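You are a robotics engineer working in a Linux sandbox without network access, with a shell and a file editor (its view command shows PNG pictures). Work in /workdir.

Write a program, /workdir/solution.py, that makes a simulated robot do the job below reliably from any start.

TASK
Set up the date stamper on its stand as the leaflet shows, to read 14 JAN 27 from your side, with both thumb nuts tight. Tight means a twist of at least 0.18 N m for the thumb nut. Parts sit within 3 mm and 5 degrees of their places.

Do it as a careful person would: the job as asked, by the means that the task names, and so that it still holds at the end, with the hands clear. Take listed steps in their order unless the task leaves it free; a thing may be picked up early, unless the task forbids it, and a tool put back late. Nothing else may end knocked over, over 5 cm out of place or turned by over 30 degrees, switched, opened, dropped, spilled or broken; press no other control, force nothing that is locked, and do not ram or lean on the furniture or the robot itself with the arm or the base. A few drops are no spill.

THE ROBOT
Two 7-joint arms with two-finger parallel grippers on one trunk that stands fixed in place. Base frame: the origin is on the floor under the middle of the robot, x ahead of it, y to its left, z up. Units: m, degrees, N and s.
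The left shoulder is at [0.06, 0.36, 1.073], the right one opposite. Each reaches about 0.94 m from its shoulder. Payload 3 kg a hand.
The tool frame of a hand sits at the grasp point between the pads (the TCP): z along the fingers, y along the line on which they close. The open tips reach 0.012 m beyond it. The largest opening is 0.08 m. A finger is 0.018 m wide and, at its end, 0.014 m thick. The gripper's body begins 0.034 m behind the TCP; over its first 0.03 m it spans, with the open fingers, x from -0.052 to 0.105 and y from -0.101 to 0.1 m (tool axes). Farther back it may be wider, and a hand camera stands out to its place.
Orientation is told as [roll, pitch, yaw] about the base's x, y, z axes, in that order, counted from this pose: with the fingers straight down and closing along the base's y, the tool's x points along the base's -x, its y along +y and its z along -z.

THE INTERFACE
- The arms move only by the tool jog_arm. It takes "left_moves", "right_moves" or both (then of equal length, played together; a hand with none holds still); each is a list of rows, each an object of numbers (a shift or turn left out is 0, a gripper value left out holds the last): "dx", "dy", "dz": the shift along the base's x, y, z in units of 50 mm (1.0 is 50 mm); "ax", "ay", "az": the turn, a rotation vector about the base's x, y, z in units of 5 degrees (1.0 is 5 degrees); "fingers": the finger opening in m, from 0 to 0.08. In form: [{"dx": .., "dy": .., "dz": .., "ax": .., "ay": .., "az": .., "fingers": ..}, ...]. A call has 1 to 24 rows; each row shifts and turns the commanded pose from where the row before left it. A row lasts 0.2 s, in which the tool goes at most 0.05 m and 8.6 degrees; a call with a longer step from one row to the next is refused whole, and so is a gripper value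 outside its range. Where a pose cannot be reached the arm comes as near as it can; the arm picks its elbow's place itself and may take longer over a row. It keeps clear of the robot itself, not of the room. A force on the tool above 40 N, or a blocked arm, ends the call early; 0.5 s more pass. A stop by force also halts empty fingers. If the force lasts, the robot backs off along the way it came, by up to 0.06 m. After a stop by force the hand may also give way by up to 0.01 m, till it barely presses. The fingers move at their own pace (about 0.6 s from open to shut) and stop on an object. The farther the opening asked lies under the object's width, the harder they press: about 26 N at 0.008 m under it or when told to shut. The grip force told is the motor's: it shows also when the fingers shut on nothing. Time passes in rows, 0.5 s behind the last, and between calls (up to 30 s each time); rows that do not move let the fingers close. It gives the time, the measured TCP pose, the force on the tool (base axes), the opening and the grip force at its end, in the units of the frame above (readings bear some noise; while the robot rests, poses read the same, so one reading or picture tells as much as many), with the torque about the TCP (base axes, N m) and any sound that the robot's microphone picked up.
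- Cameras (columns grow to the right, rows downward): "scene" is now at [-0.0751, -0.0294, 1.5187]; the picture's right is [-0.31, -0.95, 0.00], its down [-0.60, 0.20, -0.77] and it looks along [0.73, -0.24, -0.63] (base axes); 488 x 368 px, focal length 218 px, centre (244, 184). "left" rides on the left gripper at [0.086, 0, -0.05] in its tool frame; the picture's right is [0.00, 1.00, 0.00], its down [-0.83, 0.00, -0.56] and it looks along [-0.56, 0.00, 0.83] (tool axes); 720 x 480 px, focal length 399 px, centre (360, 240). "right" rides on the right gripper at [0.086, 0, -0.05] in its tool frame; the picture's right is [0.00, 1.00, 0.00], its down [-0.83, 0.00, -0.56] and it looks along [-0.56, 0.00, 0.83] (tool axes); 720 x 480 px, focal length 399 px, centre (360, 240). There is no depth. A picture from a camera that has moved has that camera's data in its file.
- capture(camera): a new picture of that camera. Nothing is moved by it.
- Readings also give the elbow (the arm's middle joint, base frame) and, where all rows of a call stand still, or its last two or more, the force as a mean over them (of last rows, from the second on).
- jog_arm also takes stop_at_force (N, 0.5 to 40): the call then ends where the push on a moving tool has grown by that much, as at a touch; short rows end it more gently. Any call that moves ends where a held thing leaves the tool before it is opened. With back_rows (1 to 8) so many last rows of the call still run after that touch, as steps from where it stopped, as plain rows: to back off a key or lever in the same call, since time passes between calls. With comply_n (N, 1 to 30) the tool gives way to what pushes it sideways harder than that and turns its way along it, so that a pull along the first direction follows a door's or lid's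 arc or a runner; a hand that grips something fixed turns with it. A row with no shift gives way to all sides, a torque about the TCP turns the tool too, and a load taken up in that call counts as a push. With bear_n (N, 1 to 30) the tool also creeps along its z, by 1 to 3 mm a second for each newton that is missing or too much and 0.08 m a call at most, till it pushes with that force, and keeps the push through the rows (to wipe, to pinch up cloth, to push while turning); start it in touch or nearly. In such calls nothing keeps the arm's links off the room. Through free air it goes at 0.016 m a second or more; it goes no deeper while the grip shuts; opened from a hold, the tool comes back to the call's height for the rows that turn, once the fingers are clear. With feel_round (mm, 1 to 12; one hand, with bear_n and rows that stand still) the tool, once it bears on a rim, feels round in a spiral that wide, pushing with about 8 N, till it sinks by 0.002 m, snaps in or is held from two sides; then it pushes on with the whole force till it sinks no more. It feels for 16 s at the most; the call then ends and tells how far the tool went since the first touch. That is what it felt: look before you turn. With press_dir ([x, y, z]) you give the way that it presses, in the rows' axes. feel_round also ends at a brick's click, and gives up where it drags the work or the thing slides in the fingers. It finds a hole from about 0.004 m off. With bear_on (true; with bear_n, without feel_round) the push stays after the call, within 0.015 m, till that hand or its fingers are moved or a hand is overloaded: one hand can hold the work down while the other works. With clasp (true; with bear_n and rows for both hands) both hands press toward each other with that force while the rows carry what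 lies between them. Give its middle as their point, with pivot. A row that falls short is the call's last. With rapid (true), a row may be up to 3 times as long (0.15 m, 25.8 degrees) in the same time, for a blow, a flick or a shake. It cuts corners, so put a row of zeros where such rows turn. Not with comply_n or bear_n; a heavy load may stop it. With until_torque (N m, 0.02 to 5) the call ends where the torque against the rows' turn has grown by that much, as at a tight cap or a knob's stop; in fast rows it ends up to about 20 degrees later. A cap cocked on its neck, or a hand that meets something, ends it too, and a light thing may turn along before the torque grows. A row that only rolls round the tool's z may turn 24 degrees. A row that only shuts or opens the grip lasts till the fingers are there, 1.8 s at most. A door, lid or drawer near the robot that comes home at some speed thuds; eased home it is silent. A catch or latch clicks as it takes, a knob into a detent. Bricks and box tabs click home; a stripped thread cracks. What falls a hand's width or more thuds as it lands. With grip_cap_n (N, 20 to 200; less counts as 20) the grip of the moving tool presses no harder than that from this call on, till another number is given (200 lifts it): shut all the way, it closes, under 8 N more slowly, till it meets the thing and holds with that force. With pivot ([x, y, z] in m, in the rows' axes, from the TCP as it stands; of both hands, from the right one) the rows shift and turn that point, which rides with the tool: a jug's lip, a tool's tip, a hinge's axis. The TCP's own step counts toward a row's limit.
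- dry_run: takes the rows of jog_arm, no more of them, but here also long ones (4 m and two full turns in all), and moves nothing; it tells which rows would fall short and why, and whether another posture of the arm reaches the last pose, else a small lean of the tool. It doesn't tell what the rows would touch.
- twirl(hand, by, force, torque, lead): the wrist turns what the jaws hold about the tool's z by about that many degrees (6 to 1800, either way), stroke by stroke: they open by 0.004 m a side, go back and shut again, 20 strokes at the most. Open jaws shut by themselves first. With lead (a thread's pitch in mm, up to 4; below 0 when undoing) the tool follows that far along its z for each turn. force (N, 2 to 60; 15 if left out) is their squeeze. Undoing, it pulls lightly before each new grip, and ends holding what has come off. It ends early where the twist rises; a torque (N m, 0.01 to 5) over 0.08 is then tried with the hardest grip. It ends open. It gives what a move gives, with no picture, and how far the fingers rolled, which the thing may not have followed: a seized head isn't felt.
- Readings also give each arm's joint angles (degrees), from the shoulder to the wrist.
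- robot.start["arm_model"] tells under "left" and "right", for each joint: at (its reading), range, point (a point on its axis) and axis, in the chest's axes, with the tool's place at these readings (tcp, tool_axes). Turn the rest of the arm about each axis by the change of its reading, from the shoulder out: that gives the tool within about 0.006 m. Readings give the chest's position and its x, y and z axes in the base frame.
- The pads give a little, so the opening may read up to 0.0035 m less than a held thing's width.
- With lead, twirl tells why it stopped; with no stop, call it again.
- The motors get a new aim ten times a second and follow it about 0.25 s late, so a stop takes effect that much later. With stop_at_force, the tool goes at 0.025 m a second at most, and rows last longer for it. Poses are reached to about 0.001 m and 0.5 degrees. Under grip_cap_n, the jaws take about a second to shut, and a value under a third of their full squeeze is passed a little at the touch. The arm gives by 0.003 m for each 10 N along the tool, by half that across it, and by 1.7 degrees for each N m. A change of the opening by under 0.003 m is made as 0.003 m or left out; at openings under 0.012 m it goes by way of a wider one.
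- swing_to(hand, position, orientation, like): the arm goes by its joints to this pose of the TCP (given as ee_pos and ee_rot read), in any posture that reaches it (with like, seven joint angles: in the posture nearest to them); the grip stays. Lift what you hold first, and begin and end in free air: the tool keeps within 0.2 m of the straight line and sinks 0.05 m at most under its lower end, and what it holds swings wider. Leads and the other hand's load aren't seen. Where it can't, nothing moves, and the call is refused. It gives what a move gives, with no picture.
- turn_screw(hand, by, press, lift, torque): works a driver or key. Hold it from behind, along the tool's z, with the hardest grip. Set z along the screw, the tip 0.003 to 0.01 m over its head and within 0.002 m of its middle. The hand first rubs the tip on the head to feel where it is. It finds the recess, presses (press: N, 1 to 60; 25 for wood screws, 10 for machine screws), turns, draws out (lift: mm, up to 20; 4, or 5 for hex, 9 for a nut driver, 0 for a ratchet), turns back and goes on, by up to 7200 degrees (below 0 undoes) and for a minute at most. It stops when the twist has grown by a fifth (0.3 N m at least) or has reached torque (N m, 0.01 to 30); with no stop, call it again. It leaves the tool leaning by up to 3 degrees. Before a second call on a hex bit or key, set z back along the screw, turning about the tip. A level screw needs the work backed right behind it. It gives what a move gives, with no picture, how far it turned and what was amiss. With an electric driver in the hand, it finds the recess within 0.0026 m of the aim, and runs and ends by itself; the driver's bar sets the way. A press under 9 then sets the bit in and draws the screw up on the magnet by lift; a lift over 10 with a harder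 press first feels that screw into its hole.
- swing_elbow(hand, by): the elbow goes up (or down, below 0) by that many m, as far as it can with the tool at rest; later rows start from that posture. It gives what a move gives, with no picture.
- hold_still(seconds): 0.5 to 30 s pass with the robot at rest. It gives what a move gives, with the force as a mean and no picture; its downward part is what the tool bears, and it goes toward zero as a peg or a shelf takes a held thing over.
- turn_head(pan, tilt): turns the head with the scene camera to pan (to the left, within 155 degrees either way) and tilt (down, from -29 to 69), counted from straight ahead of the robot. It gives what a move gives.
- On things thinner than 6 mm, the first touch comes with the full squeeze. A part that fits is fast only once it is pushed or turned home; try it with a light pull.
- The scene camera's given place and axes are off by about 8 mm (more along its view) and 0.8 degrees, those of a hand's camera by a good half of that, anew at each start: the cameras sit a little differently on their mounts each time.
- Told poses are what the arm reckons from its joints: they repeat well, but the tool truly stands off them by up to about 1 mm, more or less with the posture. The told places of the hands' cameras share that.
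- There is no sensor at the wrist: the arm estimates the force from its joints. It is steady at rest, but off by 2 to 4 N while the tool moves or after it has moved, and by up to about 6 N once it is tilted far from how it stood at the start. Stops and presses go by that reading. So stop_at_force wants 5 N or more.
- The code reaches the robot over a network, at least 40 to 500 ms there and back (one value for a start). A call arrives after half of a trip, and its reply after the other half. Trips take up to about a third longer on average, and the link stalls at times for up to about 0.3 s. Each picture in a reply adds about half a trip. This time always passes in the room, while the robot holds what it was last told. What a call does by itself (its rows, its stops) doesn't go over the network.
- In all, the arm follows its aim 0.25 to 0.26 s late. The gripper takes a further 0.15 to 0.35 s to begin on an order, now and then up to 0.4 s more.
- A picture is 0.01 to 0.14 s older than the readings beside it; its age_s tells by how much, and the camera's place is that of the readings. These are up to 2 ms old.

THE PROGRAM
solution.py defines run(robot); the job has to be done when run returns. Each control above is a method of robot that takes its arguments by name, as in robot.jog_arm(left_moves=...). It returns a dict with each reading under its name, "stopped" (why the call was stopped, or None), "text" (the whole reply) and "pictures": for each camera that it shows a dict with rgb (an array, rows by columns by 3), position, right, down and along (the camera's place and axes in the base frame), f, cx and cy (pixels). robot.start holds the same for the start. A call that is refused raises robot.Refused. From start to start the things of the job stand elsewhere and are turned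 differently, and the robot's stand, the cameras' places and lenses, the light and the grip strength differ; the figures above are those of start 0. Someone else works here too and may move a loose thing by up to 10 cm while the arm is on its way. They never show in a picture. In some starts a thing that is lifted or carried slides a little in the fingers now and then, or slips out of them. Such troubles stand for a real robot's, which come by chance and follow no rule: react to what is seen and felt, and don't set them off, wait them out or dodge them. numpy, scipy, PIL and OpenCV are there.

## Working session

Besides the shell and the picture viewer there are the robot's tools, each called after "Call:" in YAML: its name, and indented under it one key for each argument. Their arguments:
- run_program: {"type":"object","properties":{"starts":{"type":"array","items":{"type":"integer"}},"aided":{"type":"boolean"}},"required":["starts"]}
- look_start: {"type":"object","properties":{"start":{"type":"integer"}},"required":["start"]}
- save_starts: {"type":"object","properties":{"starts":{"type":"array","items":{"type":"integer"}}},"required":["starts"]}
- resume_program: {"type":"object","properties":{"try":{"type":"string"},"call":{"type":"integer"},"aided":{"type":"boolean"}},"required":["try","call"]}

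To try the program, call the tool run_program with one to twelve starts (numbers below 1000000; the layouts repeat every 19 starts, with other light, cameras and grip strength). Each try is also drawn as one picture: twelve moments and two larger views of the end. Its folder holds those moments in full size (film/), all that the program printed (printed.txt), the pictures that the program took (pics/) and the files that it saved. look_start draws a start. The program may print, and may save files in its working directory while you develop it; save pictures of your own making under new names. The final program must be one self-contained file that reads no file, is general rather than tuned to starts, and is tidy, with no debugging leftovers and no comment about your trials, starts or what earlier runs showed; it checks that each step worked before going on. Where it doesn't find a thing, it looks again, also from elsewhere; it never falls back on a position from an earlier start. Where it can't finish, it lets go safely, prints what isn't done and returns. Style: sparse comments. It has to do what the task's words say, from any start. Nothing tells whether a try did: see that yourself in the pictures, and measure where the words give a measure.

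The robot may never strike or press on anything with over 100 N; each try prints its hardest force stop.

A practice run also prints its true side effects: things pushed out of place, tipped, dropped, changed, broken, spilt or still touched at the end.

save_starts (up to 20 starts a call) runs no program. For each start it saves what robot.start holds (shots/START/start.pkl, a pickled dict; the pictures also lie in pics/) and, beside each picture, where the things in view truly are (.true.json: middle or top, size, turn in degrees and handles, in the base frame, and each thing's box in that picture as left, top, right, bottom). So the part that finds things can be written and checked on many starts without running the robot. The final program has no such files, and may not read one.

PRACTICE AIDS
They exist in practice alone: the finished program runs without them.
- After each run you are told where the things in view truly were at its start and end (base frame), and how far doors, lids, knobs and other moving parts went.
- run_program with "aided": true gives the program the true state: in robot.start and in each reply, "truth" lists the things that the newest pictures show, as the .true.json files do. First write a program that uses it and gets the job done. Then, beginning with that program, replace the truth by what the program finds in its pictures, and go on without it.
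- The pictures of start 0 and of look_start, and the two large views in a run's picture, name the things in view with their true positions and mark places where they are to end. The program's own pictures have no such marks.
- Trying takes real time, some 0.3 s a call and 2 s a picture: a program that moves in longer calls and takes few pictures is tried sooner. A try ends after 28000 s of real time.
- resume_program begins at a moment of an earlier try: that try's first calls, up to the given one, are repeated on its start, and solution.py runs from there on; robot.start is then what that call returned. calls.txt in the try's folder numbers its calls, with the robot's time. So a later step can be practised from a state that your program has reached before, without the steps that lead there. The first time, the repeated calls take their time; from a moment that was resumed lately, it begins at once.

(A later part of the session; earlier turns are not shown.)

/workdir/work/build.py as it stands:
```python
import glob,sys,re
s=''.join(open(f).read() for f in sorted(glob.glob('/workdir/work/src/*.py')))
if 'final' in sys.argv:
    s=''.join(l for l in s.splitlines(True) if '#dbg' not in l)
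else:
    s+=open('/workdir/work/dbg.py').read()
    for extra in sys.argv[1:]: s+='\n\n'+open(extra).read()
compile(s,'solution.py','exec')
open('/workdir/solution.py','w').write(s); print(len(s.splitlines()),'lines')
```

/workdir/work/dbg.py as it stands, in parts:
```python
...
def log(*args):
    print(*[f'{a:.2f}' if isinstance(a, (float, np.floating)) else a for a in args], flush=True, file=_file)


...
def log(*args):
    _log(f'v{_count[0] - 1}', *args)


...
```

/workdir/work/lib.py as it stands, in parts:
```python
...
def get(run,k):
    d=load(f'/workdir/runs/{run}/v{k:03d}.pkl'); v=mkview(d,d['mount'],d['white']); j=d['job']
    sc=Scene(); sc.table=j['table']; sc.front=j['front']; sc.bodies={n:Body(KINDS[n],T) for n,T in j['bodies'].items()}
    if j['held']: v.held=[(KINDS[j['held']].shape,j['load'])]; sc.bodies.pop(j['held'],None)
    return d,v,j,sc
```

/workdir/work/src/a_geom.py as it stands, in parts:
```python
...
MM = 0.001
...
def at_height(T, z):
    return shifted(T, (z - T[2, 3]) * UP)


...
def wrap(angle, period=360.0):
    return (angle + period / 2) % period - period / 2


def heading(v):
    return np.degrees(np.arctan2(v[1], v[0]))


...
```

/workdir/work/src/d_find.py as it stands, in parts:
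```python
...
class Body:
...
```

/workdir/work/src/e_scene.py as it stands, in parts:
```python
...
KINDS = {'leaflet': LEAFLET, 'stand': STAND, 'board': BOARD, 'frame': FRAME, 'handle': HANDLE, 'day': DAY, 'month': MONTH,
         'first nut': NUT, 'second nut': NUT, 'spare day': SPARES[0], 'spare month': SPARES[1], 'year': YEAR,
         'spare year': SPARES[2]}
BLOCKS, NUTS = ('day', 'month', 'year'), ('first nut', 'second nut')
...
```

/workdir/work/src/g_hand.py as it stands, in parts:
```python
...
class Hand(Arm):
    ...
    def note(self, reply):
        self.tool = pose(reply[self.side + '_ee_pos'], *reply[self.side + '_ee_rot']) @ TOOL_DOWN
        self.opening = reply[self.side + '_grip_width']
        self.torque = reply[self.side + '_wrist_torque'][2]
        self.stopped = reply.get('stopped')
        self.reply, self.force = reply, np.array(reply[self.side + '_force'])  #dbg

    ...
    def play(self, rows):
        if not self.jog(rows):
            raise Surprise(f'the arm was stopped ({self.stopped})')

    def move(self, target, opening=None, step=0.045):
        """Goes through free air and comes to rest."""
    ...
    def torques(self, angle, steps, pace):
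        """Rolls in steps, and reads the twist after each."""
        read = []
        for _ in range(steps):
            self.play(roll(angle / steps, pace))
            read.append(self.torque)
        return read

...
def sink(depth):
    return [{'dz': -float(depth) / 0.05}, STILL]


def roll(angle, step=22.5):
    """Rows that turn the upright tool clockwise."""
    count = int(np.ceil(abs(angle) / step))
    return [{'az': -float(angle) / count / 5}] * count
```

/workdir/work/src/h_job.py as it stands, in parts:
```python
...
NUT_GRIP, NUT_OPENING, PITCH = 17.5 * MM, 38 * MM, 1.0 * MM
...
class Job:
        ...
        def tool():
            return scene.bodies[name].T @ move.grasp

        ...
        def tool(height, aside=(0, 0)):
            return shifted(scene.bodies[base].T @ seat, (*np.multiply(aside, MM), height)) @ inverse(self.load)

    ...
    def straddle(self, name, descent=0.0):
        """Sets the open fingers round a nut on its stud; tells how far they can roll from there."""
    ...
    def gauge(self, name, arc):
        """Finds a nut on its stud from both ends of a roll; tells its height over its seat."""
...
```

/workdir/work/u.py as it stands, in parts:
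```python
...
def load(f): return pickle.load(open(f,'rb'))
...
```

Call:
resume_program:
  try: "029_start71"
  call: 485
  aided: true

```text
start 71: the program ran to its end; ended at 915 s after 145 calls; force stops 0; side effects: none; picture: runs/033_start71/film.png
truly, at the start (base frame, m): stamp stand middle [0.756, -0.347, 0.747], turned -98.0 degrees; type frame middle [0.635, -0.381, 0.752], turned 118.0 degrees; month block middle [0.603, -0.062, 0.745], turned 9.0 degrees; day block middle [0.836, -0.016, 0.745], turned -11.0 degrees; year block middle [0.8, -0.194, 0.745], turned 137.0 degrees; stamp handle middle [0.634, -0.537, 0.757], turned -40.0 degrees; thumb nut middle [0.603, -0.219, 0.736], turned 19.0 degrees; thumb nut middle [0.688, -0.657, 0.736], turned -53.0 degrees; pressing arm middle [0.625, 0.196, 0.751], turned -90.0 degrees; year block middle [0.672, -0.04, 0.753], turned -90.0 degrees; timer knob middle [0.74, 0.12, 0.738], turned -55.0 degrees; day block middle [0.672, -0.15, 0.753], turned -90.0 degrees; type board middle [0.7, -0.095, 0.734], turned -90.0 degrees; hinge pin middle [0.749, 0.21, 0.755], turned -90.0 degrees; month block middle [0.727, -0.095, 0.753], turned -90.0 degrees; pin rest middle [0.749, 0.21, 0.743], turned -90.0 degrees
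truly, at the end (base frame, m): stamp stand middle [0.756, -0.347, 0.747], turned -98.0 degrees; type frame middle [0.757, -0.347, 0.782], turned -98.0 degrees; month block middle [0.757, -0.347, 0.772], turned -98.0 degrees; day block middle [0.761, -0.317, 0.771], turned -98.0 degrees; year block middle [0.753, -0.376, 0.771], turned -98.0 degrees; stamp handle middle [0.757, -0.347, 0.814], turned 82.0 degrees; thumb nut middle [0.765, -0.287, 0.8], turned 165.0 degrees; thumb nut middle [0.748, -0.406, 0.799], turned -80.0 degrees; leaflet middle [0.934, -0.31, 0.863], turned -90.0 degrees; day block middle [0.672, -0.15, 0.753], turned -90.0 degrees; month block middle [0.727, -0.095, 0.753], turned -90.0 degrees; type board middle [0.7, -0.095, 0.734], turned -90.0 degrees; heating strip middle [0.62, 0.455, 0.748], turned -90.0 degrees; strip rest middle [0.62, 0.455, 0.738], turned -90.0 degrees; year block middle [0.672, -0.04, 0.753], turned -90.0 degrees; insulating bar middle [0.615, 0.665, 0.736], turned -90.0 degrees
```

```bash
cd /workdir/runs; cut -c4-200 033_start71/log.txt
```

```text
 start lag 0.00 z 810.3 tq 0.02 Fz -0.3 w 37.9 168.00 [-98.0, 82.0]
 0 shut lag -0.00 z 810.3 tq 0.02 Fz 11.3 w 24.4 168.00 [-98.0, 82.0]
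     lag 0.00 z 810.1 tq 0.10 Fz 11.9 w 24.4 124.00 [-98.0, 82.0]
 1 shut lag 0.10 z 810.4 tq 0.10 Fz 11.5 w 24.9 124.00 [-98.0, 82.0]
     lag 0.20 z 810.3 tq 0.12 Fz 11.7 w 24.9 80.00 [-98.0, 82.0]
 2 shut lag 0.20 z 810.4 tq 0.06 Fz 11.3 w 24.4 80.00 [-98.0, 82.0]
     lag 0.20 z 810.3 tq 0.03 Fz 12.3 w 24.4 36.00 [-98.0, 83.0]
 3 shut lag 0.10 z 810.5 tq 0.06 Fz 9.2 w 24.9 35.00 [-98.0, 82.0]
     lag 0.20 z 810.5 tq 0.12 Fz 11.4 w 24.9 32.00 [-98.0, 82.0]
     lag 0.10 z 810.5 tq 0.07 Fz 11.5 w 24.9 27.00 [-98.0, 82.0]
     lag 0.40 z 810.5 tq 0.04 Fz 11.7 w 24.9 24.00 [-98.0, 82.0]
     lag 0.30 z 810.4 tq 0.05 Fz 11.7 w 24.9 20.00 [-98.0, 82.0]
     lag 0.10 z 810.4 tq 0.00 Fz 11.2 w 24.9 16.00 [-98.0, 83.0]
     lag -0.00 z 810.4 tq 0.08 Fz 12.2 w 24.9 11.00 [-98.0, 83.0]
     lag 0.40 z 810.4 tq 0.12 Fz 12.0 w 24.9 8.00 [-98.0, 83.0]
     lag -0.00 z 810.4 tq 0.04 Fz 12.4 w 24.9 3.00 [-98.0, 83.0]
     lag 0.30 z 810.4 tq 0.09 Fz 13.0 w 24.9 0.00 [-98.0, 83.0]
     lag 0.10 z 810.3 tq 0.14 Fz 14.1 w 24.9 -5.00 [-98.0, 83.0]
     lag 0.10 z 810.3 tq 0.04 Fz 12.1 w 24.9 -8.00 [-98.0, 83.0]
 4 shut lag -0.10 z 810.0 tq 0.01 Fz 11.8 w 24.4 -8.00 [-98.0, 82.0]
     lag 0.60 z 810.0 tq 0.09 Fz 11.9 w 24.4 -12.00 [-98.0, 83.0]
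     lag 0.30 z 810.0 tq 0.02 Fz 10.7 w 24.4 -16.00 [-98.0, 83.0]
     lag 0.30 z 810.0 tq 0.02 Fz 13.1 w 24.4 -20.00 [-98.0, 83.0]
     lag 0.40 z 810.0 tq -0.07 Fz 12.6 w 24.4 -24.00 [-98.0, 83.0]
     lag 0.50 z 810.0 tq 0.02 Fz 10.5 w 24.4 -28.00 [-98.0, 83.0]
     lag 0.30 z 810.0 tq 0.09 Fz 11.6 w 24.4 -32.00 [-98.0, 83.0]
     lag 0.40 z 810.0 tq 0.11 Fz 11.9 w 24.4 -36.00 [-98.0, 83.0]
     lag 0.60 z 810.0 tq 0.24 Fz 11.6 w 24.4 -40.00 [-98.0, 83.0]
     lag 0.80 z 809.9 tq 0.34 Fz 11.8 w 24.4 -44.00 [-98.0, 83.0]
     lag 0.50 z 809.8 tq 0.30 Fz 10.4 w 24.4 -47.00 [-98.0, 83.0]
     lag 0.60 z 809.8 tq 0.37 Fz 8.7 w 24.4 -51.00 [-98.0, 83.0]
 5 shut lag 0.00 z 810.6 tq -0.02 Fz 11.8 w 24.9 -51.00 [-98.0, 82.0]
     lag 0.40 z 810.2 tq 0.02 Fz 10.7 w 24.8 -51.00 [-98.0, 83.0]
     lag 0.40 z 809.8 tq -0.03 Fz 12.0 w 24.4 -51.00 [-98.0, 83.0]
     lag 0.50 z 809.4 tq 0.27 Fz 9.7 w 24.4 -52.00 [-98.0, 83.0]
     lag 0.60 z 809.0 tq 0.30 Fz 9.5 w 24.4 -53.00 [-98.0, 83.0]
     lag 0.80 z 808.9 tq 0.40 Fz 10.1 w 24.4 -57.00 [-98.0, 83.0]
     lag 0.80 z 808.8 tq 0.37 Fz 8.7 w 24.4 -60.00 [-98.0, 83.0]
     lag 0.80 z 808.8 tq 0.32 Fz 8.1 w 24.4 -63.00 [-98.0, 83.0]
     lag 0.90 z 808.6 tq 0.25 Fz 7.5 w 24.6 -65.00 [-98.0, 83.0]
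     lag 0.80 z 808.5 tq 0.28 Fz 6.5 w 24.8 -66.00 [-98.0, 83.0]
     lag 0.80 z 808.2 tq 0.21 Fz 6.1 w 24.9 -67.00 [-98.0, 83.0]
     lag 0.50 z 807.9 tq 0.18 Fz 6.2 w 25.0 -67.00 [-98.0, 83.0]
 6 shut lag 0.30 z 810.2 tq 0.11 Fz 11.0 w 24.4 -68.00 [-98.0, 82.0]
     lag 0.70 z 809.9 tq 0.41 Fz 11.3 w 24.6 -69.00 [-98.0, 82.0]
     lag 0.80 z 809.6 tq 0.34 Fz 9.6 w 24.8 -70.00 [-98.0, 82.0]
     lag 0.70 z 809.5 tq 0.24 Fz 9.1 w 24.9 -71.00 [-98.0, 82.0]
     lag 0.60 z 809.1 tq 0.29 Fz 10.0 w 25.0 -71.00 [-98.0, 82.0]
     lag 0.50 z 808.6 tq 0.21 Fz 8.2 w 24.9 -71.00 [-98.0, 82.0]
     lag 0.30 z 808.2 tq 0.06 Fz 7.2 w 24.8 -71.00 [-98.0, 82.0]
     lag 0.30 z 808.0 tq 0.03 Fz 8.0 w 24.4 -71.00 [-98.0, 82.0]
     lag 0.80 z 807.8 tq 0.26 Fz 5.7 w 24.4 -71.00 [-98.0, 82.0]
     lag 0.80 z 807.5 tq 0.26 Fz 6.4 w 24.4 -72.00 [-98.0, 82.0]
     lag 1.10 z 807.3 tq 0.33 Fz 7.3 w 24.6 -73.00 [-98.0, 82.0]
     lag 0.60 z 807.0 tq 0.36 Fz 6.5 w 24.8 -74.00 [-98.0, 82.0]
 7 shut lag -0.10 z 810.5 tq -0.08 Fz 10.2 w 24.4 -74.00 [-98.0, 82.0]
     lag 0.67 z 809.3 tq 0.24 Fz 10.8 w 24.8 -75.00 [-98.0, 82.0]
     lag 0.13 z 807.7 tq 0.06 Fz 8.6 w 24.6 -75.00 [-98.0, 83.0]
     lag 0.80 z 807.1 tq 0.45 Fz 5.5 w 24.8 -77.00 [-98.0, 83.0]
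 8 shut lag 0.00 z 810.3 tq 0.01 Fz 10.4 w 24.6 -77.00 [-98.0, 83.0]
     lag 0.67 z 809.2 tq 0.43 Fz 8.3 w 24.6 -78.00 [-98.0, 83.0]
     lag 0.63 z 807.9 tq 0.20 Fz 7.7 w 24.8 -78.00 [-98.0, 83.0]
     lag 0.80 z 807.3 tq 0.40 Fz 6.1 w 24.6 -79.00 [-98.0, 83.0]
 end lag 0.60 z 810.3 tq 0.05 Fz -0.2 w 37.6 -80.00 [-98.0, 82.0]
```

```bash
cd /workdir/work; cat > exp2.py <<'EOF'
def run(robot):
    job = Job(robot); hand = job.right
    hand.note(robot.hold_still(seconds=1)); hand.aim = hand.tool
    hand.move(at_height(hand.tool, 0.8107), step=0.005)
    def nuts():
        t = robot.capture(camera='right')['truth']
        n = [q for q in t if q['name'] == 'thumb nut']
        return min(n, key=lambda q: np.linalg.norm(np.array(q['centre'])[:2] - hand.tool[:2, 3]), default=None), [q for q in t if q['name'] in ('type frame', 'stamp handle')]
    def stroke(tag, angle=45, pace=22.5, down=6, pre=0):
        hand.play(sink(pre * MM) + [{'fingers': 0.0}] + sink(down * MM)); z = hand.tool[2, 3]
        hand.play(roll(angle, pace))
        s = f'lag {wrap(heading(hand.tool[:3,1])-heading(hand.aim[:3,1])):.2f} sunk {(z-hand.tool[2,3])*1000:.1f} tq {hand.torque:.2f} Fz {hand.force[2]} w {hand.opening*1000:.1f}'
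        hand.play(sink(-down * MM) + [{'fingers': NUT_OPENING}] + sink(-pre * MM) + roll(-angle))
        q, o = nuts()
        log(tag, s, q and q['yaw'], [(x['yaw'], x['centre'][2], x['tilt']) for x in o])
    for k in range(10): stroke('slow', pace=4)
    for k in range(4): stroke('fast', 48, 24)
    for k in range(3): stroke('fast long', 90, 22.5)
    for k in range(3): stroke('light slow', 45, 4, 2, 2)
    for k in range(3): stroke('light fast', 48, 24, 2, 2)
    for k in range(3): stroke('very slow', 45, 1, 3)
    for k in range(3): stroke('high', 45, 4, 2, -3)
EOF
python3 build.py exp2.py
```

```text
1787 lines
```

Call:
resume_program:
  try: "026_start57"
  call: 331
  aided: true

```text
start 57: the program ran to its end; ended at 872 s after 121 calls; force stops 0; side effects: none; picture: runs/034_start57/film.png
truly, at the start (base frame, m): stamp stand middle [0.744, -0.331, 0.747], turned -93.0 degrees; type frame middle [0.605, -0.297, 0.752], turned -98.0 degrees; month block middle [0.589, -0.167, 0.745], turned 14.0 degrees; day block middle [0.79, -0.163, 0.745], turned 52.0 degrees; year block middle [0.633, 0.037, 0.745], turned 150.0 degrees; stamp handle middle [0.751, -0.576, 0.757], turned -56.0 degrees; thumb nut middle [0.619, -0.559, 0.736], turned 52.0 degrees; thumb nut middle [0.626, -0.442, 0.736], turned -9.0 degrees; year block middle [0.672, -0.04, 0.753], turned -90.0 degrees; pressing arm middle [0.625, 0.196, 0.751], turned -90.0 degrees; day block middle [0.672, -0.15, 0.753], turned -90.0 degrees; type board middle [0.7, -0.095, 0.734], turned -90.0 degrees; month block middle [0.727, -0.095, 0.753], turned -90.0 degrees; timer knob middle [0.74, 0.12, 0.738], turned -55.0 degrees; hinge pin middle [0.749, 0.21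, 0.755], turned -90.0 degrees; pin rest middle [0.749, 0.21, 0.743], turned -90.0 degrees
truly, at the end (base frame, m): stamp stand middle [0.744, -0.331, 0.747], turned -93.0 degrees; type frame middle [0.744, -0.331, 0.782], turned -93.0 degrees; month block middle [0.744, -0.331, 0.771], turned -93.0 degrees; day block middle [0.746, -0.302, 0.771], turned -93.0 degrees; year block middle [0.743, -0.36, 0.771], turned -94.0 degrees; stamp handle middle [0.745, -0.33, 0.814], turned 87.0 degrees; thumb nut middle [0.741, -0.391, 0.799], turned 37.0 degrees; leaflet middle [0.924, -0.28, 0.863], turned -91.0 degrees; day block middle [0.672, -0.15, 0.753], turned -90.0 degrees; month block middle [0.727, -0.095, 0.753], turned -90.0 degrees; type board middle [0.7, -0.095, 0.734], turned -90.0 degrees; heating strip middle [0.62, 0.455, 0.748], turned -90.0 degrees; year block middle [0.672, -0.04, 0.753], turned -90.0 degrees; strip rest middle [0.62, 0.455, 0.738], turned -90.0 degrees; insulating bar middle [0.615, 0.665, 0.736], turned -90.0 degrees; pressing arm middle [0.625, 0.196, 0.751], turned -90.0 degrees
```

```bash
cd /workdir/runs; cut -c4-200 034_start57/log.txt
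```

```text
 slow lag 0.40 sunk 1.0 tq -0.02 Fz 10.1 w 24.8 -71.00 [(-93.0, 0.782, 0), (87.0, 0.814, 0)]
 slow lag 0.30 sunk 0.3 tq 0.01 Fz 9.3 w 25.3 -116.00 [(-93.0, 0.782, 0), (87.0, 0.814, 0)]
 slow lag 0.20 sunk 0.3 tq 0.02 Fz 11.7 w 24.8 -161.00 [(-93.0, 0.782, 0), (87.0, 0.814, 0)]
 slow lag 0.40 sunk 0.4 tq 0.01 Fz 11.0 w 25.3 155.00 [(-93.0, 0.782, 0), (88.0, 0.814, 0)]
 slow lag 0.50 sunk 0.3 tq 0.11 Fz 10.2 w 24.8 110.00 [(-93.0, 0.782, 0), (88.0, 0.814, 0)]
 slow lag 0.60 sunk 3.1 tq 0.19 Fz 6.7 w 24.8 82.00 [(-93.0, 0.782, 0), (88.0, 0.814, 0)]
 slow lag 0.30 sunk 4.7 tq 0.22 Fz 3.6 w 24.8 78.00 [(-93.0, 0.782, 0), (88.0, 0.814, 0)]
 slow lag 0.40 sunk 4.3 tq 0.07 Fz 3.3 w 24.9 77.00 [(-93.0, 0.782, 0), (88.0, 0.814, 0)]
 slow lag 0.40 sunk 4.4 tq 0.14 Fz 3.7 w 24.9 76.00 [(-93.0, 0.782, 0), (88.0, 0.814, 0)]
 slow lag 0.50 sunk 3.7 tq 0.09 Fz 3.6 w 25.0 75.00 [(-93.0, 0.782, 0), (88.0, 0.814, 0)]
 fast lag 0.30 sunk 4.5 tq 0.14 Fz 2.9 w 24.9 75.00 [(-93.0, 0.782, 0), (88.0, 0.814, 0)]
 fast lag 0.40 sunk 4.5 tq 0.16 Fz 3.6 w 25.0 74.00 [(-93.0, 0.782, 0), (88.0, 0.814, 0)]
 fast lag 0.00 sunk 3.8 tq -0.03 Fz 4.0 w 24.9 75.00 [(-93.0, 0.782, 0), (88.0, 0.814, 0)]
 fast lag 0.20 sunk 4.2 tq 0.06 Fz 4.4 w 25.0 74.00 [(-93.0, 0.782, 0), (88.0, 0.814, 0)]
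 fast long lag 0.20 sunk 5.1 tq 0.10 Fz 2.2 w 25.2 61.00 [(-93.0, 0.782, 0), (87.0, 0.814, 0)]
 fast long lag 0.20 sunk 4.9 tq 0.25 Fz 4.2 w 25.3 40.00 [(-93.0, 0.782, 0), (87.0, 0.814, 0)]
 fast long lag 0.40 sunk 3.7 tq 0.20 Fz 3.4 w 25.0 40.00 [(-93.0, 0.782, 0), (87.0, 0.814, 0)]
 light slow lag 0.20 sunk 1.7 tq 0.17 Fz 2.0 w 25.3 40.00 [(-93.0, 0.782, 0), (87.0, 0.814, 0)]
 light slow lag 0.50 sunk 1.9 tq 0.12 Fz 0.5 w 25.3 40.00 [(-93.0, 0.782, 0), (87.0, 0.814, 0)]
 light slow lag 0.30 sunk 1.7 tq 0.20 Fz 1.6 w 25.3 40.00 [(-93.0, 0.782, 0), (87.0, 0.814, 0)]
 light fast lag 0.00 sunk 2.1 tq 0.01 Fz 0.8 w 25.2 40.00 [(-93.0, 0.782, 0), (87.0, 0.814, 0)]
 light fast lag 0.10 sunk 1.5 tq 0.09 Fz -0.2 w 25.0 40.00 [(-93.0, 0.782, 0), (87.0, 0.814, 0)]
 light fast lag 0.40 sunk 1.9 tq 0.06 Fz 0.3 w 25.2 40.00 [(-93.0, 0.782, 0), (87.0, 0.814, 0)]
 very slow lag 0.40 sunk 2.0 tq 0.21 Fz 1.9 w 25.2 39.00 [(-93.0, 0.782, 0), (87.0, 0.814, 0)]
 very slow lag 0.40 sunk 2.0 tq -0.01 Fz 2.4 w 25.3 39.00 [(-93.0, 0.782, 0), (87.0, 0.814, 0)]
 very slow lag 0.70 sunk 2.4 tq 0.07 Fz 2.9 w 25.3 38.00 [(-93.0, 0.782, 0), (87.0, 0.814, 0)]
 high lag 0.30 sunk 1.3 tq 0.15 Fz 3.3 w 25.0 38.00 [(-93.0, 0.782, 0), (87.0, 0.814, 0)]
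 high lag 0.50 sunk 1.1 tq 0.08 Fz 2.9 w 25.0 38.00 [(-93.0, 0.782, 0), (87.0, 0.814, 0)]
 high lag 0.20 sunk 0.7 tq 0.05 Fz 2.4 w 25.0 37.00 [(-93.0, 0.782, 0), (87.0, 0.814, 0)]
```

```bash
cd /workdir/work; cat > exp2.py <<'EOF'
def run(robot):
    job = Job(robot); hand = job.right
    hand.note(robot.hold_still(seconds=1)); hand.aim = hand.tool
    hand.move(at_height(hand.tool, 0.8107), step=0.005)
    def nuts():
        t = robot.capture(camera='right')['truth']
        n = [q for q in t if q['name'] == 'thumb nut']
        return min(n, key=lambda q: np.linalg.norm(np.array(q['centre'])[:2] - hand.tool[:2, 3]), default=None), [q for q in t if q['name'] in ('type frame', 'stamp handle')]
    def stroke(tag, angle=45, pace=22.5, down=6, pre=0, parts=1):
        hand.play(sink(pre * MM) + [{'fingers': 0.0}] + sink(down * MM)); z = hand.tool[2, 3]
        for _ in range(parts):
            hand.play(roll(angle / parts, pace))
            s = f'lag {wrap(heading(hand.tool[:3,1])-heading(hand.aim[:3,1])):.2f} sunk {(z-hand.tool[2,3])*1000:.1f} tq {hand.torque:.2f} F {hand.force} w {hand.opening*1000:.1f}'
            if parts > 1:
                q, o = nuts(); log('     ', s, q and q['yaw'], [x['yaw'] for x in o])
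        hand.play(sink(-down * MM) + [{'fingers': NUT_OPENING}] + sink(-pre * MM) + roll(-angle))
        q, o = nuts()
        log(tag, s, q and q['yaw'], [(x['yaw'], x['centre'], x['tilt']) for x in o])
    for k in range(8): stroke('slow', pace=4)
    for k in range(3): stroke('slow long', 90, 4, parts=9)
    for k in range(5): stroke('fast long', 90, 22.5)
    for k in range(1): stroke('slow long', 90, 4, parts=9)
    for k in range(1): stroke('undo', -40, 4, parts=10)
EOF
python3 build.py exp2.py
```

```text
1788 lines
```

Call:
resume_program:
  try: "026_start57"
  call: 331
  aided: true

```text
start 57: the program ran to its end; ended at 829 s after 161 calls; force stops 0; side effects: none; picture: runs/035_start57/film.png
truly, at the start (base frame, m): stamp stand middle [0.744, -0.331, 0.747], turned -93.0 degrees; type frame middle [0.605, -0.297, 0.752], turned -98.0 degrees; month block middle [0.589, -0.167, 0.745], turned 14.0 degrees; day block middle [0.79, -0.163, 0.745], turned 52.0 degrees; year block middle [0.633, 0.037, 0.745], turned 150.0 degrees; stamp handle middle [0.751, -0.576, 0.757], turned -56.0 degrees; thumb nut middle [0.619, -0.559, 0.736], turned 52.0 degrees; thumb nut middle [0.626, -0.442, 0.736], turned -9.0 degrees; year block middle [0.672, -0.04, 0.753], turned -90.0 degrees; pressing arm middle [0.625, 0.196, 0.751], turned -90.0 degrees; day block middle [0.672, -0.15, 0.753], turned -90.0 degrees; type board middle [0.7, -0.095, 0.734], turned -90.0 degrees; month block middle [0.727, -0.095, 0.753], turned -90.0 degrees; timer knob middle [0.74, 0.12, 0.738], turned -55.0 degrees; hinge pin middle [0.749, 0.21, 0.755], turned -90.0 degrees; pin rest middle [0.749, 0.21, 0.743], turned -90.0 degrees
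truly, at the end (base frame, m): stamp stand middle [0.744, -0.331, 0.747], turned -93.0 degrees; type frame middle [0.743, -0.331, 0.782], turned -93.0 degrees; month block middle [0.744, -0.331, 0.771], turned -93.0 degrees; day block middle [0.745, -0.301, 0.771], turned -93.0 degrees; year block middle [0.742, -0.36, 0.771], turned -93.0 degrees; stamp handle middle [0.744, -0.33, 0.814], turned 87.0 degrees; thumb nut middle [0.741, -0.391, 0.799], turned 46.0 degrees; leaflet middle [0.924, -0.28, 0.863], turned -91.0 degrees; day block middle [0.672, -0.15, 0.753], turned -90.0 degrees; month block middle [0.727, -0.095, 0.753], turned -90.0 degrees; type board middle [0.7, -0.095, 0.734], turned -90.0 degrees; heating strip middle [0.62, 0.455, 0.748], turned -90.0 degrees; year block middle [0.672, -0.04, 0.753], turned -90.0 degrees; strip rest middle [0.62, 0.455, 0.738], turned -90.0 degrees; insulating bar middle [0.615, 0.665, 0.736], turned -90.0 degrees; pressing arm middle [0.625, 0.196, 0.751], turned -90.0 degrees
```

```bash
cd /workdir/runs; cut -c4-200 035_start57/log.txt | tail -n +5
```

```text
 slow lag 0.20 sunk 0.2 tq 0.15 F [-6.5 -0.8 10.9] w 24.8 109.00 [(-93.0, [0.744, -0.331, 0.782], 0), (87.0, [0.745, -0.33, 0.814], 0)]
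 slow lag 0.70 sunk 2.9 tq 0.17 F [-5.6 -2.   6.8] w 24.8 82.00 [(-93.0, [0.744, -0.331, 0.782], 0), (88.0, [0.745, -0.33, 0.814], 0)]
 slow lag 0.40 sunk 4.2 tq 0.10 F [-3.3 -2.4  2.8] w 24.8 77.00 [(-93.0, [0.744, -0.331, 0.782], 0), (88.0, [0.745, -0.33, 0.814], 0)]
 slow lag 0.20 sunk 4.3 tq 0.06 F [-4.4 -2.5  3.4] w 24.9 76.00 [(-93.0, [0.744, -0.331, 0.782], 0), (88.0, [0.744, -0.33, 0.814], 0)]
       lag 0.40 sunk 2.0 tq 0.08 F [-2.4 -1.2  5.9] w 25.2 76.00 [-93.0, 88.0]
       lag 0.60 sunk 3.1 tq 0.27 F [-1.6 -3.2  5.3] w 24.8 76.00 [-93.0, 87.0]
       lag 0.50 sunk 3.9 tq 0.17 F [-0.9 -2.3  1.9] w 25.2 75.00 [-93.0, 87.0]
       lag 0.50 sunk 4.5 tq 0.15 F [-3.9 -1.9  3.8] w 25.3 75.00 [-93.0, 87.0]
       lag 0.50 sunk 4.5 tq 0.25 F [-3.8 -1.9  4.8] w 24.8 74.00 [-93.0, 88.0]
       lag 0.60 sunk 4.5 tq 0.28 F [-4.7 -2.4  5.2] w 25.0 73.00 [-93.0, 88.0]
       lag 0.50 sunk 4.5 tq 0.11 F [-3.  -0.9  4.9] w 25.3 72.00 [-93.0, 88.0]
       lag 0.20 sunk 4.5 tq 0.07 F [-5.7  0.3  4.1] w 24.8 72.00 [-93.0, 88.0]
       lag 0.90 sunk 4.4 tq 0.23 F [-4.3 -1.5  4.8] w 25.0 71.00 [-93.0, 88.0]
 slow long lag 0.90 sunk 4.4 tq 0.23 F [-4.3 -1.5  4.8] w 25.0 71.00 [(-93.0, [0.744, -0.331, 0.782], 0), (87.0, [0.744, -0.33, 0.814], 0)]
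       lag 0.40 sunk 2.0 tq 0.02 F [-1.8 -1.4  6.5] w 25.3 71.00 [-93.0, 88.0]
       lag 0.40 sunk 3.3 tq 0.10 F [-2.1 -2.3  4.7] w 25.0 71.00 [-93.0, 88.0]
       lag 0.70 sunk 3.8 tq 0.24 F [-5.2 -3.6  5.7] w 24.8 68.00 [-93.0, 88.0]
       lag 0.40 sunk 4.2 tq 0.18 F [-5.1 -1.9  3.2] w 25.3 67.00 [-93.0, 88.0]
       lag 0.40 sunk 4.5 tq 0.14 F [-5.  -1.   4.1] w 25.2 66.00 [-93.0, 88.0]
       lag 0.70 sunk 4.5 tq 0.25 F [-4.3 -2.4  3.9] w 24.8 66.00 [-93.0, 88.0]
       lag 0.80 sunk 4.4 tq 0.15 F [-3.9 -1.8  4.9] w 25.0 61.00 [-93.0, 88.0]
       lag 0.60 sunk 4.3 tq 0.13 F [-6.5 -1.7  5.4] w 25.3 61.00 [-93.0, 88.0]
       lag 0.70 sunk 4.5 tq -0.02 F [-2.2  1.3  3.4] w 25.0 61.00 [-93.0, 88.0]
 slow long lag 0.70 sunk 4.5 tq -0.02 F [-2.2  1.3  3.4] w 25.0 61.00 [(-93.0, [0.744, -0.331, 0.782], 0), (88.0, [0.744, -0.331, 0.814], 0)]
       lag 0.80 sunk 1.7 tq 0.21 F [-3.4 -2.8  8.3] w 25.0 61.00 [-93.0, 88.0]
       lag 0.70 sunk 2.6 tq 0.29 F [-3.9 -2.8  6.6] w 25.3 61.00 [-93.0, 88.0]
       lag 0.50 sunk 3.5 tq 0.11 F [-4.7 -1.4  5.4] w 25.0 61.00 [-93.0, 88.0]
       lag 1.00 sunk 3.8 tq 0.17 F [-3.5 -2.7  3.5] w 24.9 60.00 [-93.0, 87.0]
       lag 0.70 sunk 4.3 tq 0.15 F [-3.6 -1.9  4. ] w 25.3 60.00 [-93.0, 87.0]
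       lag 0.60 sunk 4.3 tq 0.05 F [-3.  -1.9  3.3] w 25.0 60.00 [-93.0, 88.0]
       lag 0.80 sunk 4.3 tq 0.23 F [-5.  -1.8  4. ] w 24.9 59.00 [-93.0, 88.0]
       lag 0.80 sunk 4.4 tq 0.33 F [-2.   0.   3.1] w 25.3 59.00 [-93.0, 88.0]
       lag 0.80 sunk 4.3 tq 0.03 F [-2.1 -0.6  4.8] w 25.0 59.00 [-93.0, 88.0]
 slow long lag 0.80 sunk 4.3 tq 0.03 F [-2.1 -0.6  4.8] w 25.0 59.00 [(-93.0, [0.744, -0.331, 0.782], 0), (87.0, [0.744, -0.33, 0.814], 0)]
 fast long lag 0.80 sunk 4.0 tq 0.11 F [-4.3 -0.9  4.5] w 25.2 58.00 [(-93.0, [0.744, -0.331, 0.782], 0), (87.0, [0.744, -0.33, 0.814], 0)]
 fast long lag 0.40 sunk 5.4 tq 0.02 F [-4.8 -2.3  2.1] w 25.0 38.00 [(-93.0, [0.744, -0.331, 0.782], 0), (88.0, [0.744, -0.331, 0.814], 0)]
 fast long lag 0.60 sunk 5.7 tq 0.16 F [-2.9  0.1  1.8] w 24.9 36.00 [(-93.0, [0.744, -0.331, 0.782], 0), (87.0, [0.744, -0.33, 0.814], 0)]
 fast long lag 0.70 sunk 4.2 tq 0.24 F [-6.5 -0.4  4.8] w 24.9 36.00 [(-93.0, [0.744, -0.331, 0.782], 0), (87.0, [0.744, -0.331, 0.814], 0)]
 fast long lag 0.50 sunk 4.4 tq 0.20 F [-5.  -1.1  5. ] w 24.8 36.00 [(-93.0, [0.744, -0.331, 0.782], 0), (88.0, [0.744, -0.33, 0.814], 0)]
       lag 0.80 sunk 1.8 tq 0.22 F [-5.  -2.5  9.7] w 25.3 36.00 [-93.0, 87.0]
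       lag 0.60 sunk 3.2 tq 0.09 F [-3.3 -2.8  6.3] w 25.3 36.00 [-93.0, 87.0]
       lag 0.90 sunk 3.9 tq 0.27 F [-4.9 -3.2  5.8] w 24.8 36.00 [-93.0, 87.0]
       lag 0.90 sunk 4.4 tq 0.26 F [-4.4 -1.7  3.9] w 25.2 36.00 [-93.0, 87.0]
       lag 0.80 sunk 4.5 tq 0.22 F [-5.4 -1.7  3.8] w 25.2 36.00 [-93.0, 87.0]
       lag 1.00 sunk 4.5 tq 0.24 F [-4.  -2.2  4.1] w 24.8 36.00 [-93.0, 87.0]
       lag 0.90 sunk 4.5 tq 0.31 F [-3.8 -1.8  4. ] w 25.2 36.00 [-93.0, 87.0]
       lag 1.00 sunk 4.4 tq 0.08 F [-3.2 -2.   3.7] w 25.2 36.00 [-93.0, 87.0]
       lag 1.10 sunk 4.4 tq 0.22 F [-5.6 -0.8  4.2] w 24.8 36.00 [-93.0, 87.0]
 slow long lag 1.10 sunk 4.4 tq 0.22 F [-5.6 -0.8  4.2] w 24.8 36.00 [(-93.0, [0.744, -0.331, 0.782], 0), (87.0, [0.745, -0.33, 0.814], 0)]
       lag 0.10 sunk 0.7 tq -0.08 F [-5.3  0.   8.7] w 24.8 36.00 [-93.0, 88.0]
       lag 0.30 sunk 1.2 tq -0.14 F [-3.4 -1.2  8.6] w 25.0 37.00 [-92.0, 88.0]
       lag 0.20 sunk 1.5 tq -0.06 F [-2.8 -0.5  5.9] w 25.2 37.00 [-92.0, 88.0]
       lag 0.30 sunk 1.9 tq -0.03 F [-1.6  0.5  6.5] w 25.3 37.00 [-92.0, 88.0]
       lag 0.40 sunk 2.4 tq -0.09 F [-2.4  0.3  7. ] w 25.3 37.00 [-92.0, 88.0]
       lag 0.20 sunk 2.7 tq -0.03 F [-4.4 -1.4  6.3] w 25.2 38.00 [-92.0, 88.0]
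       lag 0.50 sunk 3.2 tq 0.14 F [-1.3 -1.   4.5] w 25.0 37.00 [-93.0, 88.0]
       lag 0.10 sunk 3.3 tq -0.15 F [-0.3 -1.1  3. ] w 24.8 39.00 [-92.0, 88.0]
       lag 0.20 sunk 3.4 tq -0.13 F [ 0.  -1.4  3.7] w 24.8 42.00 [-92.0, 88.0]
       lag 0.00 sunk 3.5 tq -0.09 F [-2.2 -1.   3.5] w 24.8 46.00 [-92.0, 88.0]
 undo lag 0.00 sunk 3.5 tq -0.09 F [-2.2 -1.   3.5] w 24.8 46.00 [(-93.0, [0.743, -0.331, 0.782], 0), (87.0, [0.744, -0.33, 0.814], 0)]
```

```bash
cd /workdir/work; n=$(grep -n capture /workdir/runs/029_start71/calls.txt | sed -n '111p' | cut -d: -f1); echo $n; sed -n "$((n-3)),$((n+4))p" /workdir/runs/029_start71/calls.txt; cat > exp2.py <<'EOF'
def run(robot):
    job = Job(robot); hand = job.right
    hand.note(robot.hold_still(seconds=1)); hand.aim = hand.tool
    def nuts():
        t = robot.capture(camera='right')['truth']
        n = [q for q in t if q['name'] == 'thumb nut']
        return min(n, key=lambda q: np.linalg.norm(np.array(q['centre'])[:2] - hand.tool[:2, 3]), default=None), [q for q in t if q['name'] in ('type frame', 'stamp handle')]
    def stroke(tag, angle=45, pace=22.5, down=6, pre=0, parts=1):
        hand.play(sink(pre * MM) + [{'fingers': 0.0}] + sink(down * MM)); z = hand.tool[2, 3]
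        for _ in range(parts):
            hand.play(roll(angle / parts, pace))
            s = f'lag {wrap(heading(hand.tool[:3,1])-heading(hand.aim[:3,1])):.2f} sunk {(z-hand.tool[2,3])*1000:.1f} tq {hand.torque:.2f} Fz {hand.force[2]} w {hand.opening*1000:.1f}'
            if parts > 1:
                q, o = nuts(); log('     ', s, q and q['yaw'], [x['yaw'] for x in o])
        hand.play(sink(-down * MM) + [{'fingers': NUT_OPENING}] + sink(-pre * MM) + roll(-angle))
        q, o = nuts()
        log(tag, s, q and (q['yaw'], q['foot_top_z']), [(x['yaw'], x['foot_top_z'], x['tilt']) for x in o])
        return z - hand.tool[2, 3]
    for k in range(2): stroke('slow', 80, 8)
    for k in range(6): stroke('slow', 80, 4, parts=5)
    for k in range(5): stroke('fast', 80, 22.5)
EOF
python3 build.py exp2.py
```

```text
407
404 641.1 s jog_arm
405 641.2 s capture
406 643.1 s jog_arm
407 643.2 s capture
408 644.6 s jog_arm
409 645.6 s dry_run
410 645.7 s dry_run
411 647.4 s jog_arm
1786 lines
```

Call:
resume_program:
  try: "029_start71"
  call: 408
  aided: true

```text
start 71: the program ran to its end; ended at 768 s after 107 calls; force stops 0; side effects: none; picture: runs/036_start71/film.png
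truly, at the start (base frame, m): stamp stand middle [0.756, -0.347, 0.747], turned -98.0 degrees; type frame middle [0.635, -0.381, 0.752], turned 118.0 degrees; month block middle [0.603, -0.062, 0.745], turned 9.0 degrees; day block middle [0.836, -0.016, 0.745], turned -11.0 degrees; year block middle [0.8, -0.194, 0.745], turned 137.0 degrees; stamp handle middle [0.634, -0.537, 0.757], turned -40.0 degrees; thumb nut middle [0.603, -0.219, 0.736], turned 19.0 degrees; thumb nut middle [0.688, -0.657, 0.736], turned -53.0 degrees; pressing arm middle [0.625, 0.196, 0.751], turned -90.0 degrees; year block middle [0.672, -0.04, 0.753], turned -90.0 degrees; timer knob middle [0.74, 0.12, 0.738], turned -55.0 degrees; day block middle [0.672, -0.15, 0.753], turned -90.0 degrees; type board middle [0.7, -0.095, 0.734], turned -90.0 degrees; hinge pin middle [0.749, 0.21, 0.755], turned -90.0 degrees; month block middle [0.727, -0.095, 0.753], turned -90.0 degrees; pin rest middle [0.749, 0.21, 0.743], turned -90.0 degrees
truly, at the end (base frame, m): stamp stand middle [0.756, -0.347, 0.747], turned -98.0 degrees; type frame middle [0.757, -0.347, 0.782], turned -98.0 degrees; month block middle [0.757, -0.346, 0.771], turned -98.0 degrees; day block middle [0.76, -0.318, 0.771], turned -98.0 degrees; year block middle [0.753, -0.376, 0.771], turned -98.0 degrees; stamp handle middle [0.757, -0.341, 0.82], turned 83.0 degrees; thumb nut middle [0.765, -0.287, 0.797], turned -150.0 degrees; leaflet middle [0.934, -0.31, 0.863], turned -90.0 degrees; day block middle [0.672, -0.15, 0.753], turned -90.0 degrees; month block middle [0.727, -0.095, 0.753], turned -90.0 degrees; type board middle [0.7, -0.095, 0.734], turned -90.0 degrees; year block middle [0.672,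 -0.04, 0.753], turned -90.0 degrees; heating strip middle [0.62, 0.455, 0.748], turned -90.0 degrees; strip rest middle [0.62, 0.455, 0.738], turned -90.0 degrees; timer knob middle [0.74, 0.12, 0.738], turned -55.0 degrees; insulating bar middle [0.615, 0.665, 0.736], turned -90.0 degrees
```

```bash
cd /workdir/runs; cut -c4-200 036_start71/log.txt
```

```text
 slow lag -0.20 sunk 0.6 tq 0.06 Fz 10.5 w 24.4 (88.0, [0.793, 0.806]) [(-98.0, [0.76, 0.804], 0), (82.0, [0.787, 0.841], 0)]
 slow lag 0.00 sunk 0.3 tq -0.05 Fz 9.6 w 24.6 (8.0, [0.793, 0.806]) [(-98.0, [0.76, 0.804], 0), (82.0, [0.787, 0.841], 0)]
       lag -0.10 sunk 0.1 tq 0.09 Fz 12.2 w 24.9 -8.00 [-98.0, 83.0]
       lag 0.10 sunk 0.1 tq 0.11 Fz 12.1 w 24.9 -24.00 [-98.0, 83.0]
       lag -0.10 sunk 0.2 tq 0.10 Fz 11.1 w 24.9 -40.00 [-98.0, 83.0]
       lag 0.00 sunk 0.2 tq -0.02 Fz 11.7 w 24.9 -56.00 [-98.0, 83.0]
       lag 0.00 sunk 0.3 tq 0.03 Fz 11.7 w 24.9 -72.00 [-98.0, 83.0]
 slow lag 0.00 sunk 0.3 tq 0.03 Fz 11.7 w 24.9 (-72.0, [0.793, 0.806]) [(-98.0, [0.76, 0.804], 0), (83.0, [0.787, 0.842], 0)]
       lag -0.30 sunk 0.1 tq 0.02 Fz 12.8 w 24.4 -88.00 [-98.0, 83.0]
       lag -0.20 sunk 0.2 tq -0.04 Fz 12.7 w 24.4 -103.00 [-98.0, 83.0]
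       lag -0.20 sunk 0.3 tq 0.08 Fz 13.1 w 24.4 -119.00 [-98.0, 83.0]
       lag -0.20 sunk 0.3 tq 0.06 Fz 10.9 w 24.4 -135.00 [-98.0, 83.0]
       lag -0.30 sunk 0.4 tq 0.16 Fz 12.0 w 24.4 -151.00 [-98.0, 83.0]
 slow lag -0.30 sunk 0.4 tq 0.16 Fz 12.0 w 24.4 (-151.0, [0.793, 0.806]) [(-98.0, [0.76, 0.804], 0), (83.0, [0.786, 0.845], 2)]
       lag 0.20 sunk 0.0 tq 0.04 Fz 12.1 w 24.8 -167.00 [-98.0, 83.0]
       lag -0.20 sunk 0.1 tq 0.06 Fz 10.6 w 24.8 176.00 [-98.0, 83.0]
       lag -0.30 sunk 0.1 tq 0.13 Fz 9.0 w 24.8 160.00 [-98.0, 83.0]
       lag 0.00 sunk 0.2 tq 0.07 Fz 8.3 w 24.8 144.00 [-98.0, 83.0]
       lag 0.00 sunk 0.2 tq -0.07 Fz 8.7 w 24.8 128.00 [-98.0, 83.0]
 slow lag 0.00 sunk 0.2 tq -0.07 Fz 8.7 w 24.8 (128.0, [0.792, 0.805]) [(-98.0, [0.76, 0.804], 0), (83.0, [0.785, 0.846], 3)]
       lag -0.10 sunk 0.0 tq -0.01 Fz 11.9 w 24.8 112.00 [-98.0, 83.0]
       lag -0.10 sunk 0.0 tq 0.07 Fz 11.8 w 24.8 96.00 [-98.0, 83.0]
       lag 0.00 sunk 0.1 tq -0.07 Fz 11.8 w 24.8 80.00 [-98.0, 83.0]
       lag 0.10 sunk 0.1 tq 0.01 Fz 10.5 w 24.8 64.00 [-98.0, 83.0]
       lag 0.00 sunk 0.1 tq 0.09 Fz 10.7 w 24.8 49.00 [-98.0, 83.0]
 slow lag 0.00 sunk 0.1 tq 0.09 Fz 10.7 w 24.8 (49.0, [0.792, 0.805]) [(-98.0, [0.76, 0.804], 0), (83.0, [0.785, 0.848], 4)]
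       lag 0.00 sunk 0.0 tq 0.10 Fz 11.3 w 24.1 33.00 [-98.0, 83.0]
       lag -0.20 sunk 0.1 tq 0.15 Fz 11.2 w 24.1 17.00 [-98.0, 83.0]
       lag -0.20 sunk 0.1 tq 0.08 Fz 11.9 w 24.1 1.00 [-98.0, 83.0]
       lag -0.20 sunk 0.2 tq 0.16 Fz 11.7 w 24.1 -15.00 [-98.0, 83.0]
       lag 0.00 sunk 0.2 tq 0.03 Fz 11.7 w 24.1 -31.00 [-98.0, 83.0]
 slow lag 0.00 sunk 0.2 tq 0.03 Fz 11.7 w 24.1 (-31.0, [0.792, 0.805]) [(-98.0, [0.76, 0.804], 0), (83.0, [0.784, 0.85], 5)]
       lag -0.10 sunk 0.1 tq -0.03 Fz 10.9 w 24.6 -47.00 [-98.0, 83.0]
       lag 0.00 sunk 0.1 tq -0.01 Fz 12.0 w 24.6 -63.00 [-98.0, 83.0]
       lag -0.10 sunk 0.1 tq 0.03 Fz 11.3 w 24.6 -79.00 [-98.0, 83.0]
       lag 0.00 sunk 0.2 tq 0.08 Fz 11.7 w 24.6 -95.00 [-98.0, 83.0]
       lag -0.10 sunk 0.2 tq -0.04 Fz 11.6 w 24.4 -111.00 [-98.0, 83.0]
 slow lag -0.10 sunk 0.2 tq -0.04 Fz 11.6 w 24.4 (-111.0, [0.792, 0.805]) [(-98.0, [0.76, 0.804], 0), (83.0, [0.784, 0.852], 6)]
 fast lag -0.10 sunk 0.2 tq -0.15 Fz 13.0 w 24.6 (169.0, [0.791, 0.804]) [(-98.0, [0.76, 0.804], 0), (83.0, [0.783, 0.854], 7)]
 fast lag -0.10 sunk 0.3 tq 0.13 Fz 9.6 w 24.1 (90.0, [0.791, 0.804]) [(-98.0, [0.76, 0.804], 0), (83.0, [0.782, 0.856], 8)]
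 fast lag -0.20 sunk 0.1 tq 0.12 Fz 13.7 w 24.4 (9.0, [0.791, 0.804]) [(-98.0, [0.76, 0.804], 0), (83.0, [0.782, 0.858], 9)]
 fast lag -0.20 sunk 0.2 tq 0.02 Fz 12.8 w 24.4 (-70.0, [0.791, 0.804]) [(-98.0, [0.76, 0.804], 0), (83.0, [0.781, 0.858], 9)]
 fast lag -0.10 sunk 0.3 tq -0.01 Fz 11.6 w 24.1 (-150.0, [0.791, 0.804]) [(-98.0, [0.76, 0.804], 0), (83.0, [0.781, 0.86], 10)]
```

```bash
cd /workdir/work; cat > exp3.py <<'EOF'
import os
def restore(job, robot):
    run, k = {'57': ('026_start57', 91), '71': ('029_start71', 128)}[os.getcwd()[-2:] if os.getcwd()[-2:] in ('57', '71') else ('57' if abs(robot.start['right_ee_pos'][1] + 0.391) < 0.005 else '71')]
    d = _pickle.load(open(f'/workdir/runs/{run}/v{k:03d}.pkl', 'rb')); j = d['job']; hand = job.right
    job.scene.table, job.scene.front = j['table'], j['front']
    job.scene.bodies = {n: Body(KINDS[n], T) for n, T in j['bodies'].items()}
    hand.mount[:], hand.white[:], hand.calibrated = d['mount'], d['white'], True
    hand.note(robot.hold_still(seconds=1)); hand.aim = hand.tool
EOF
python3 - <<'EOF'
import pickle,numpy as np
out={}
for key,(run,k) in {'57': ('026_start57', 91), '71': ('029_start71', 128)}.items():
    d=pickle.load(open(f'/workdir/runs/{run}/v{k:03d}.pkl','rb')); j=d['job']
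    out[key]=dict(table=float(j['table']),front=float(j['front']),bodies={n:T.round(5).tolist() for n,T in j['bodies'].items()},mount=d['mount'].round(6).tolist(),white=d['white'].tolist())
open('/workdir/work/exp3.py','w').write('STATES = '+repr(out)+'''
def restore(job, robot):
    j = STATES['57' if abs(robot.start['right_ee_pos'][1] + 0.391) < 0.005 else '71']; hand = job.right
    job.scene.table, job.scene.front = j['table'], j['front']
    job.scene.bodies = {n: Body(KINDS[n], np.array(T)) for n, T in j['bodies'].items()}
    hand.mount[:], hand.white[:], hand.calibrated = j['mount'], j['white'], True
    hand.note(robot.hold_still(seconds=1)); hand.aim = hand.tool
def nuts(robot, hand):
    t = robot.capture(camera='right')['truth']
    n = [q for q in t if q['name'] == 'thumb nut']
    return min(n, key=lambda q: np.linalg.norm(np.array(q['centre'])[:2] - hand.tool[:2, 3]), default=None), [q for q in t if q['name'] in ('type frame', 'stamp handle')]
''')
EOF
cat > exp2.py <<'EOF'
def run(robot):
    job = Job(robot); hand = job.right; restore(job, robot)
    def stroke(tag, angle=45, pace=22.5, down=6, pre=0, parts=1):
        hand.play(sink(pre * MM) + [{'fingers': 0.0}] + sink(down * MM)); z = hand.tool[2, 3]
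        tq = hand.torques(angle, parts, pace)
        s = f'sunk {(z-hand.tool[2,3])*1000:.1f} tq {np.array(tq)} Fz {hand.force[2]}'
        hand.play(sink(-down * MM) + [{'fingers': NUT_OPENING}] + sink(-pre * MM) + roll(-angle))
        q, o = nuts(robot, hand)
        log(tag, s, q and q['yaw'], [(x['yaw'], x['centre'][2], x['tilt']) for x in o])
    for n, name in zip((9, 6, 4, 4), (NUTS[1], NUTS[0], NUTS[1], NUTS[0])):
        job.gauge(name, job.straddle(name)); arc = job.straddle(name)
        log(name, arc, nuts(robot, hand)[0]['yaw'])
        for k in range(n): stroke('fast', min(arc, 96), 24)
        stroke('meas', 45, 4, parts=12)
EOF
python3 build.py exp3.py exp2.py
```

```text
1792 lines
```

Call:
resume_program:
  try: "026_start57"
  call: 331
  aided: true

```text
start 57: the program ran to its end; ended at 919 s after 201 calls; force stops 0; side effects: none; picture: runs/037_start57/film.png
truly, at the start (base frame, m): stamp stand middle [0.744, -0.331, 0.747], turned -93.0 degrees; type frame middle [0.605, -0.297, 0.752], turned -98.0 degrees; month block middle [0.589, -0.167, 0.745], turned 14.0 degrees; day block middle [0.79, -0.163, 0.745], turned 52.0 degrees; year block middle [0.633, 0.037, 0.745], turned 150.0 degrees; stamp handle middle [0.751, -0.576, 0.757], turned -56.0 degrees; thumb nut middle [0.619, -0.559, 0.736], turned 52.0 degrees; thumb nut middle [0.626, -0.442, 0.736], turned -9.0 degrees; year block middle [0.672, -0.04, 0.753], turned -90.0 degrees; pressing arm middle [0.625, 0.196, 0.751], turned -90.0 degrees; day block middle [0.672, -0.15, 0.753], turned -90.0 degrees; type board middle [0.7, -0.095, 0.734], turned -90.0 degrees; month block middle [0.727, -0.095, 0.753], turned -90.0 degrees; timer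 knob middle [0.74, 0.12, 0.738], turned -55.0 degrees; hinge pin middle [0.749, 0.21, 0.755], turned -90.0 degrees; pin rest middle [0.749, 0.21, 0.743], turned -90.0 degrees
truly, at the end (base frame, m): stamp stand middle [0.744, -0.331, 0.747], turned -93.0 degrees; type frame middle [0.744, -0.331, 0.782], turned -93.0 degrees; month block middle [0.744, -0.331, 0.771], turned -93.0 degrees; day block middle [0.746, -0.301, 0.771], turned -93.0 degrees; year block middle [0.742, -0.36, 0.771], turned -94.0 degrees; stamp handle middle [0.744, -0.331, 0.814], turned 87.0 degrees; thumb nut middle [0.747, -0.271, 0.799], turned 105.0 degrees; day block middle [0.672, -0.15, 0.753], turned -90.0 degrees; leaflet middle [0.924, -0.28, 0.863], turned -91.0 degrees; month block middle [0.727, -0.095, 0.753], turned -90.0 degrees; type board middle [0.7, -0.095, 0.734], turned -90.0 degrees; year block middle [0.672, -0.04, 0.753], turned -90.0 degrees; heating strip middle [0.62, 0.455, 0.748], turned -90.0 degrees; strip rest middle [0.62, 0.455, 0.738], turned -90.0 degrees; timer knob middle [0.74, 0.12, 0.738], turned -55.0 degrees; insulating bar middle [0.615, 0.665, 0.736], turned -90.0 degrees
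```

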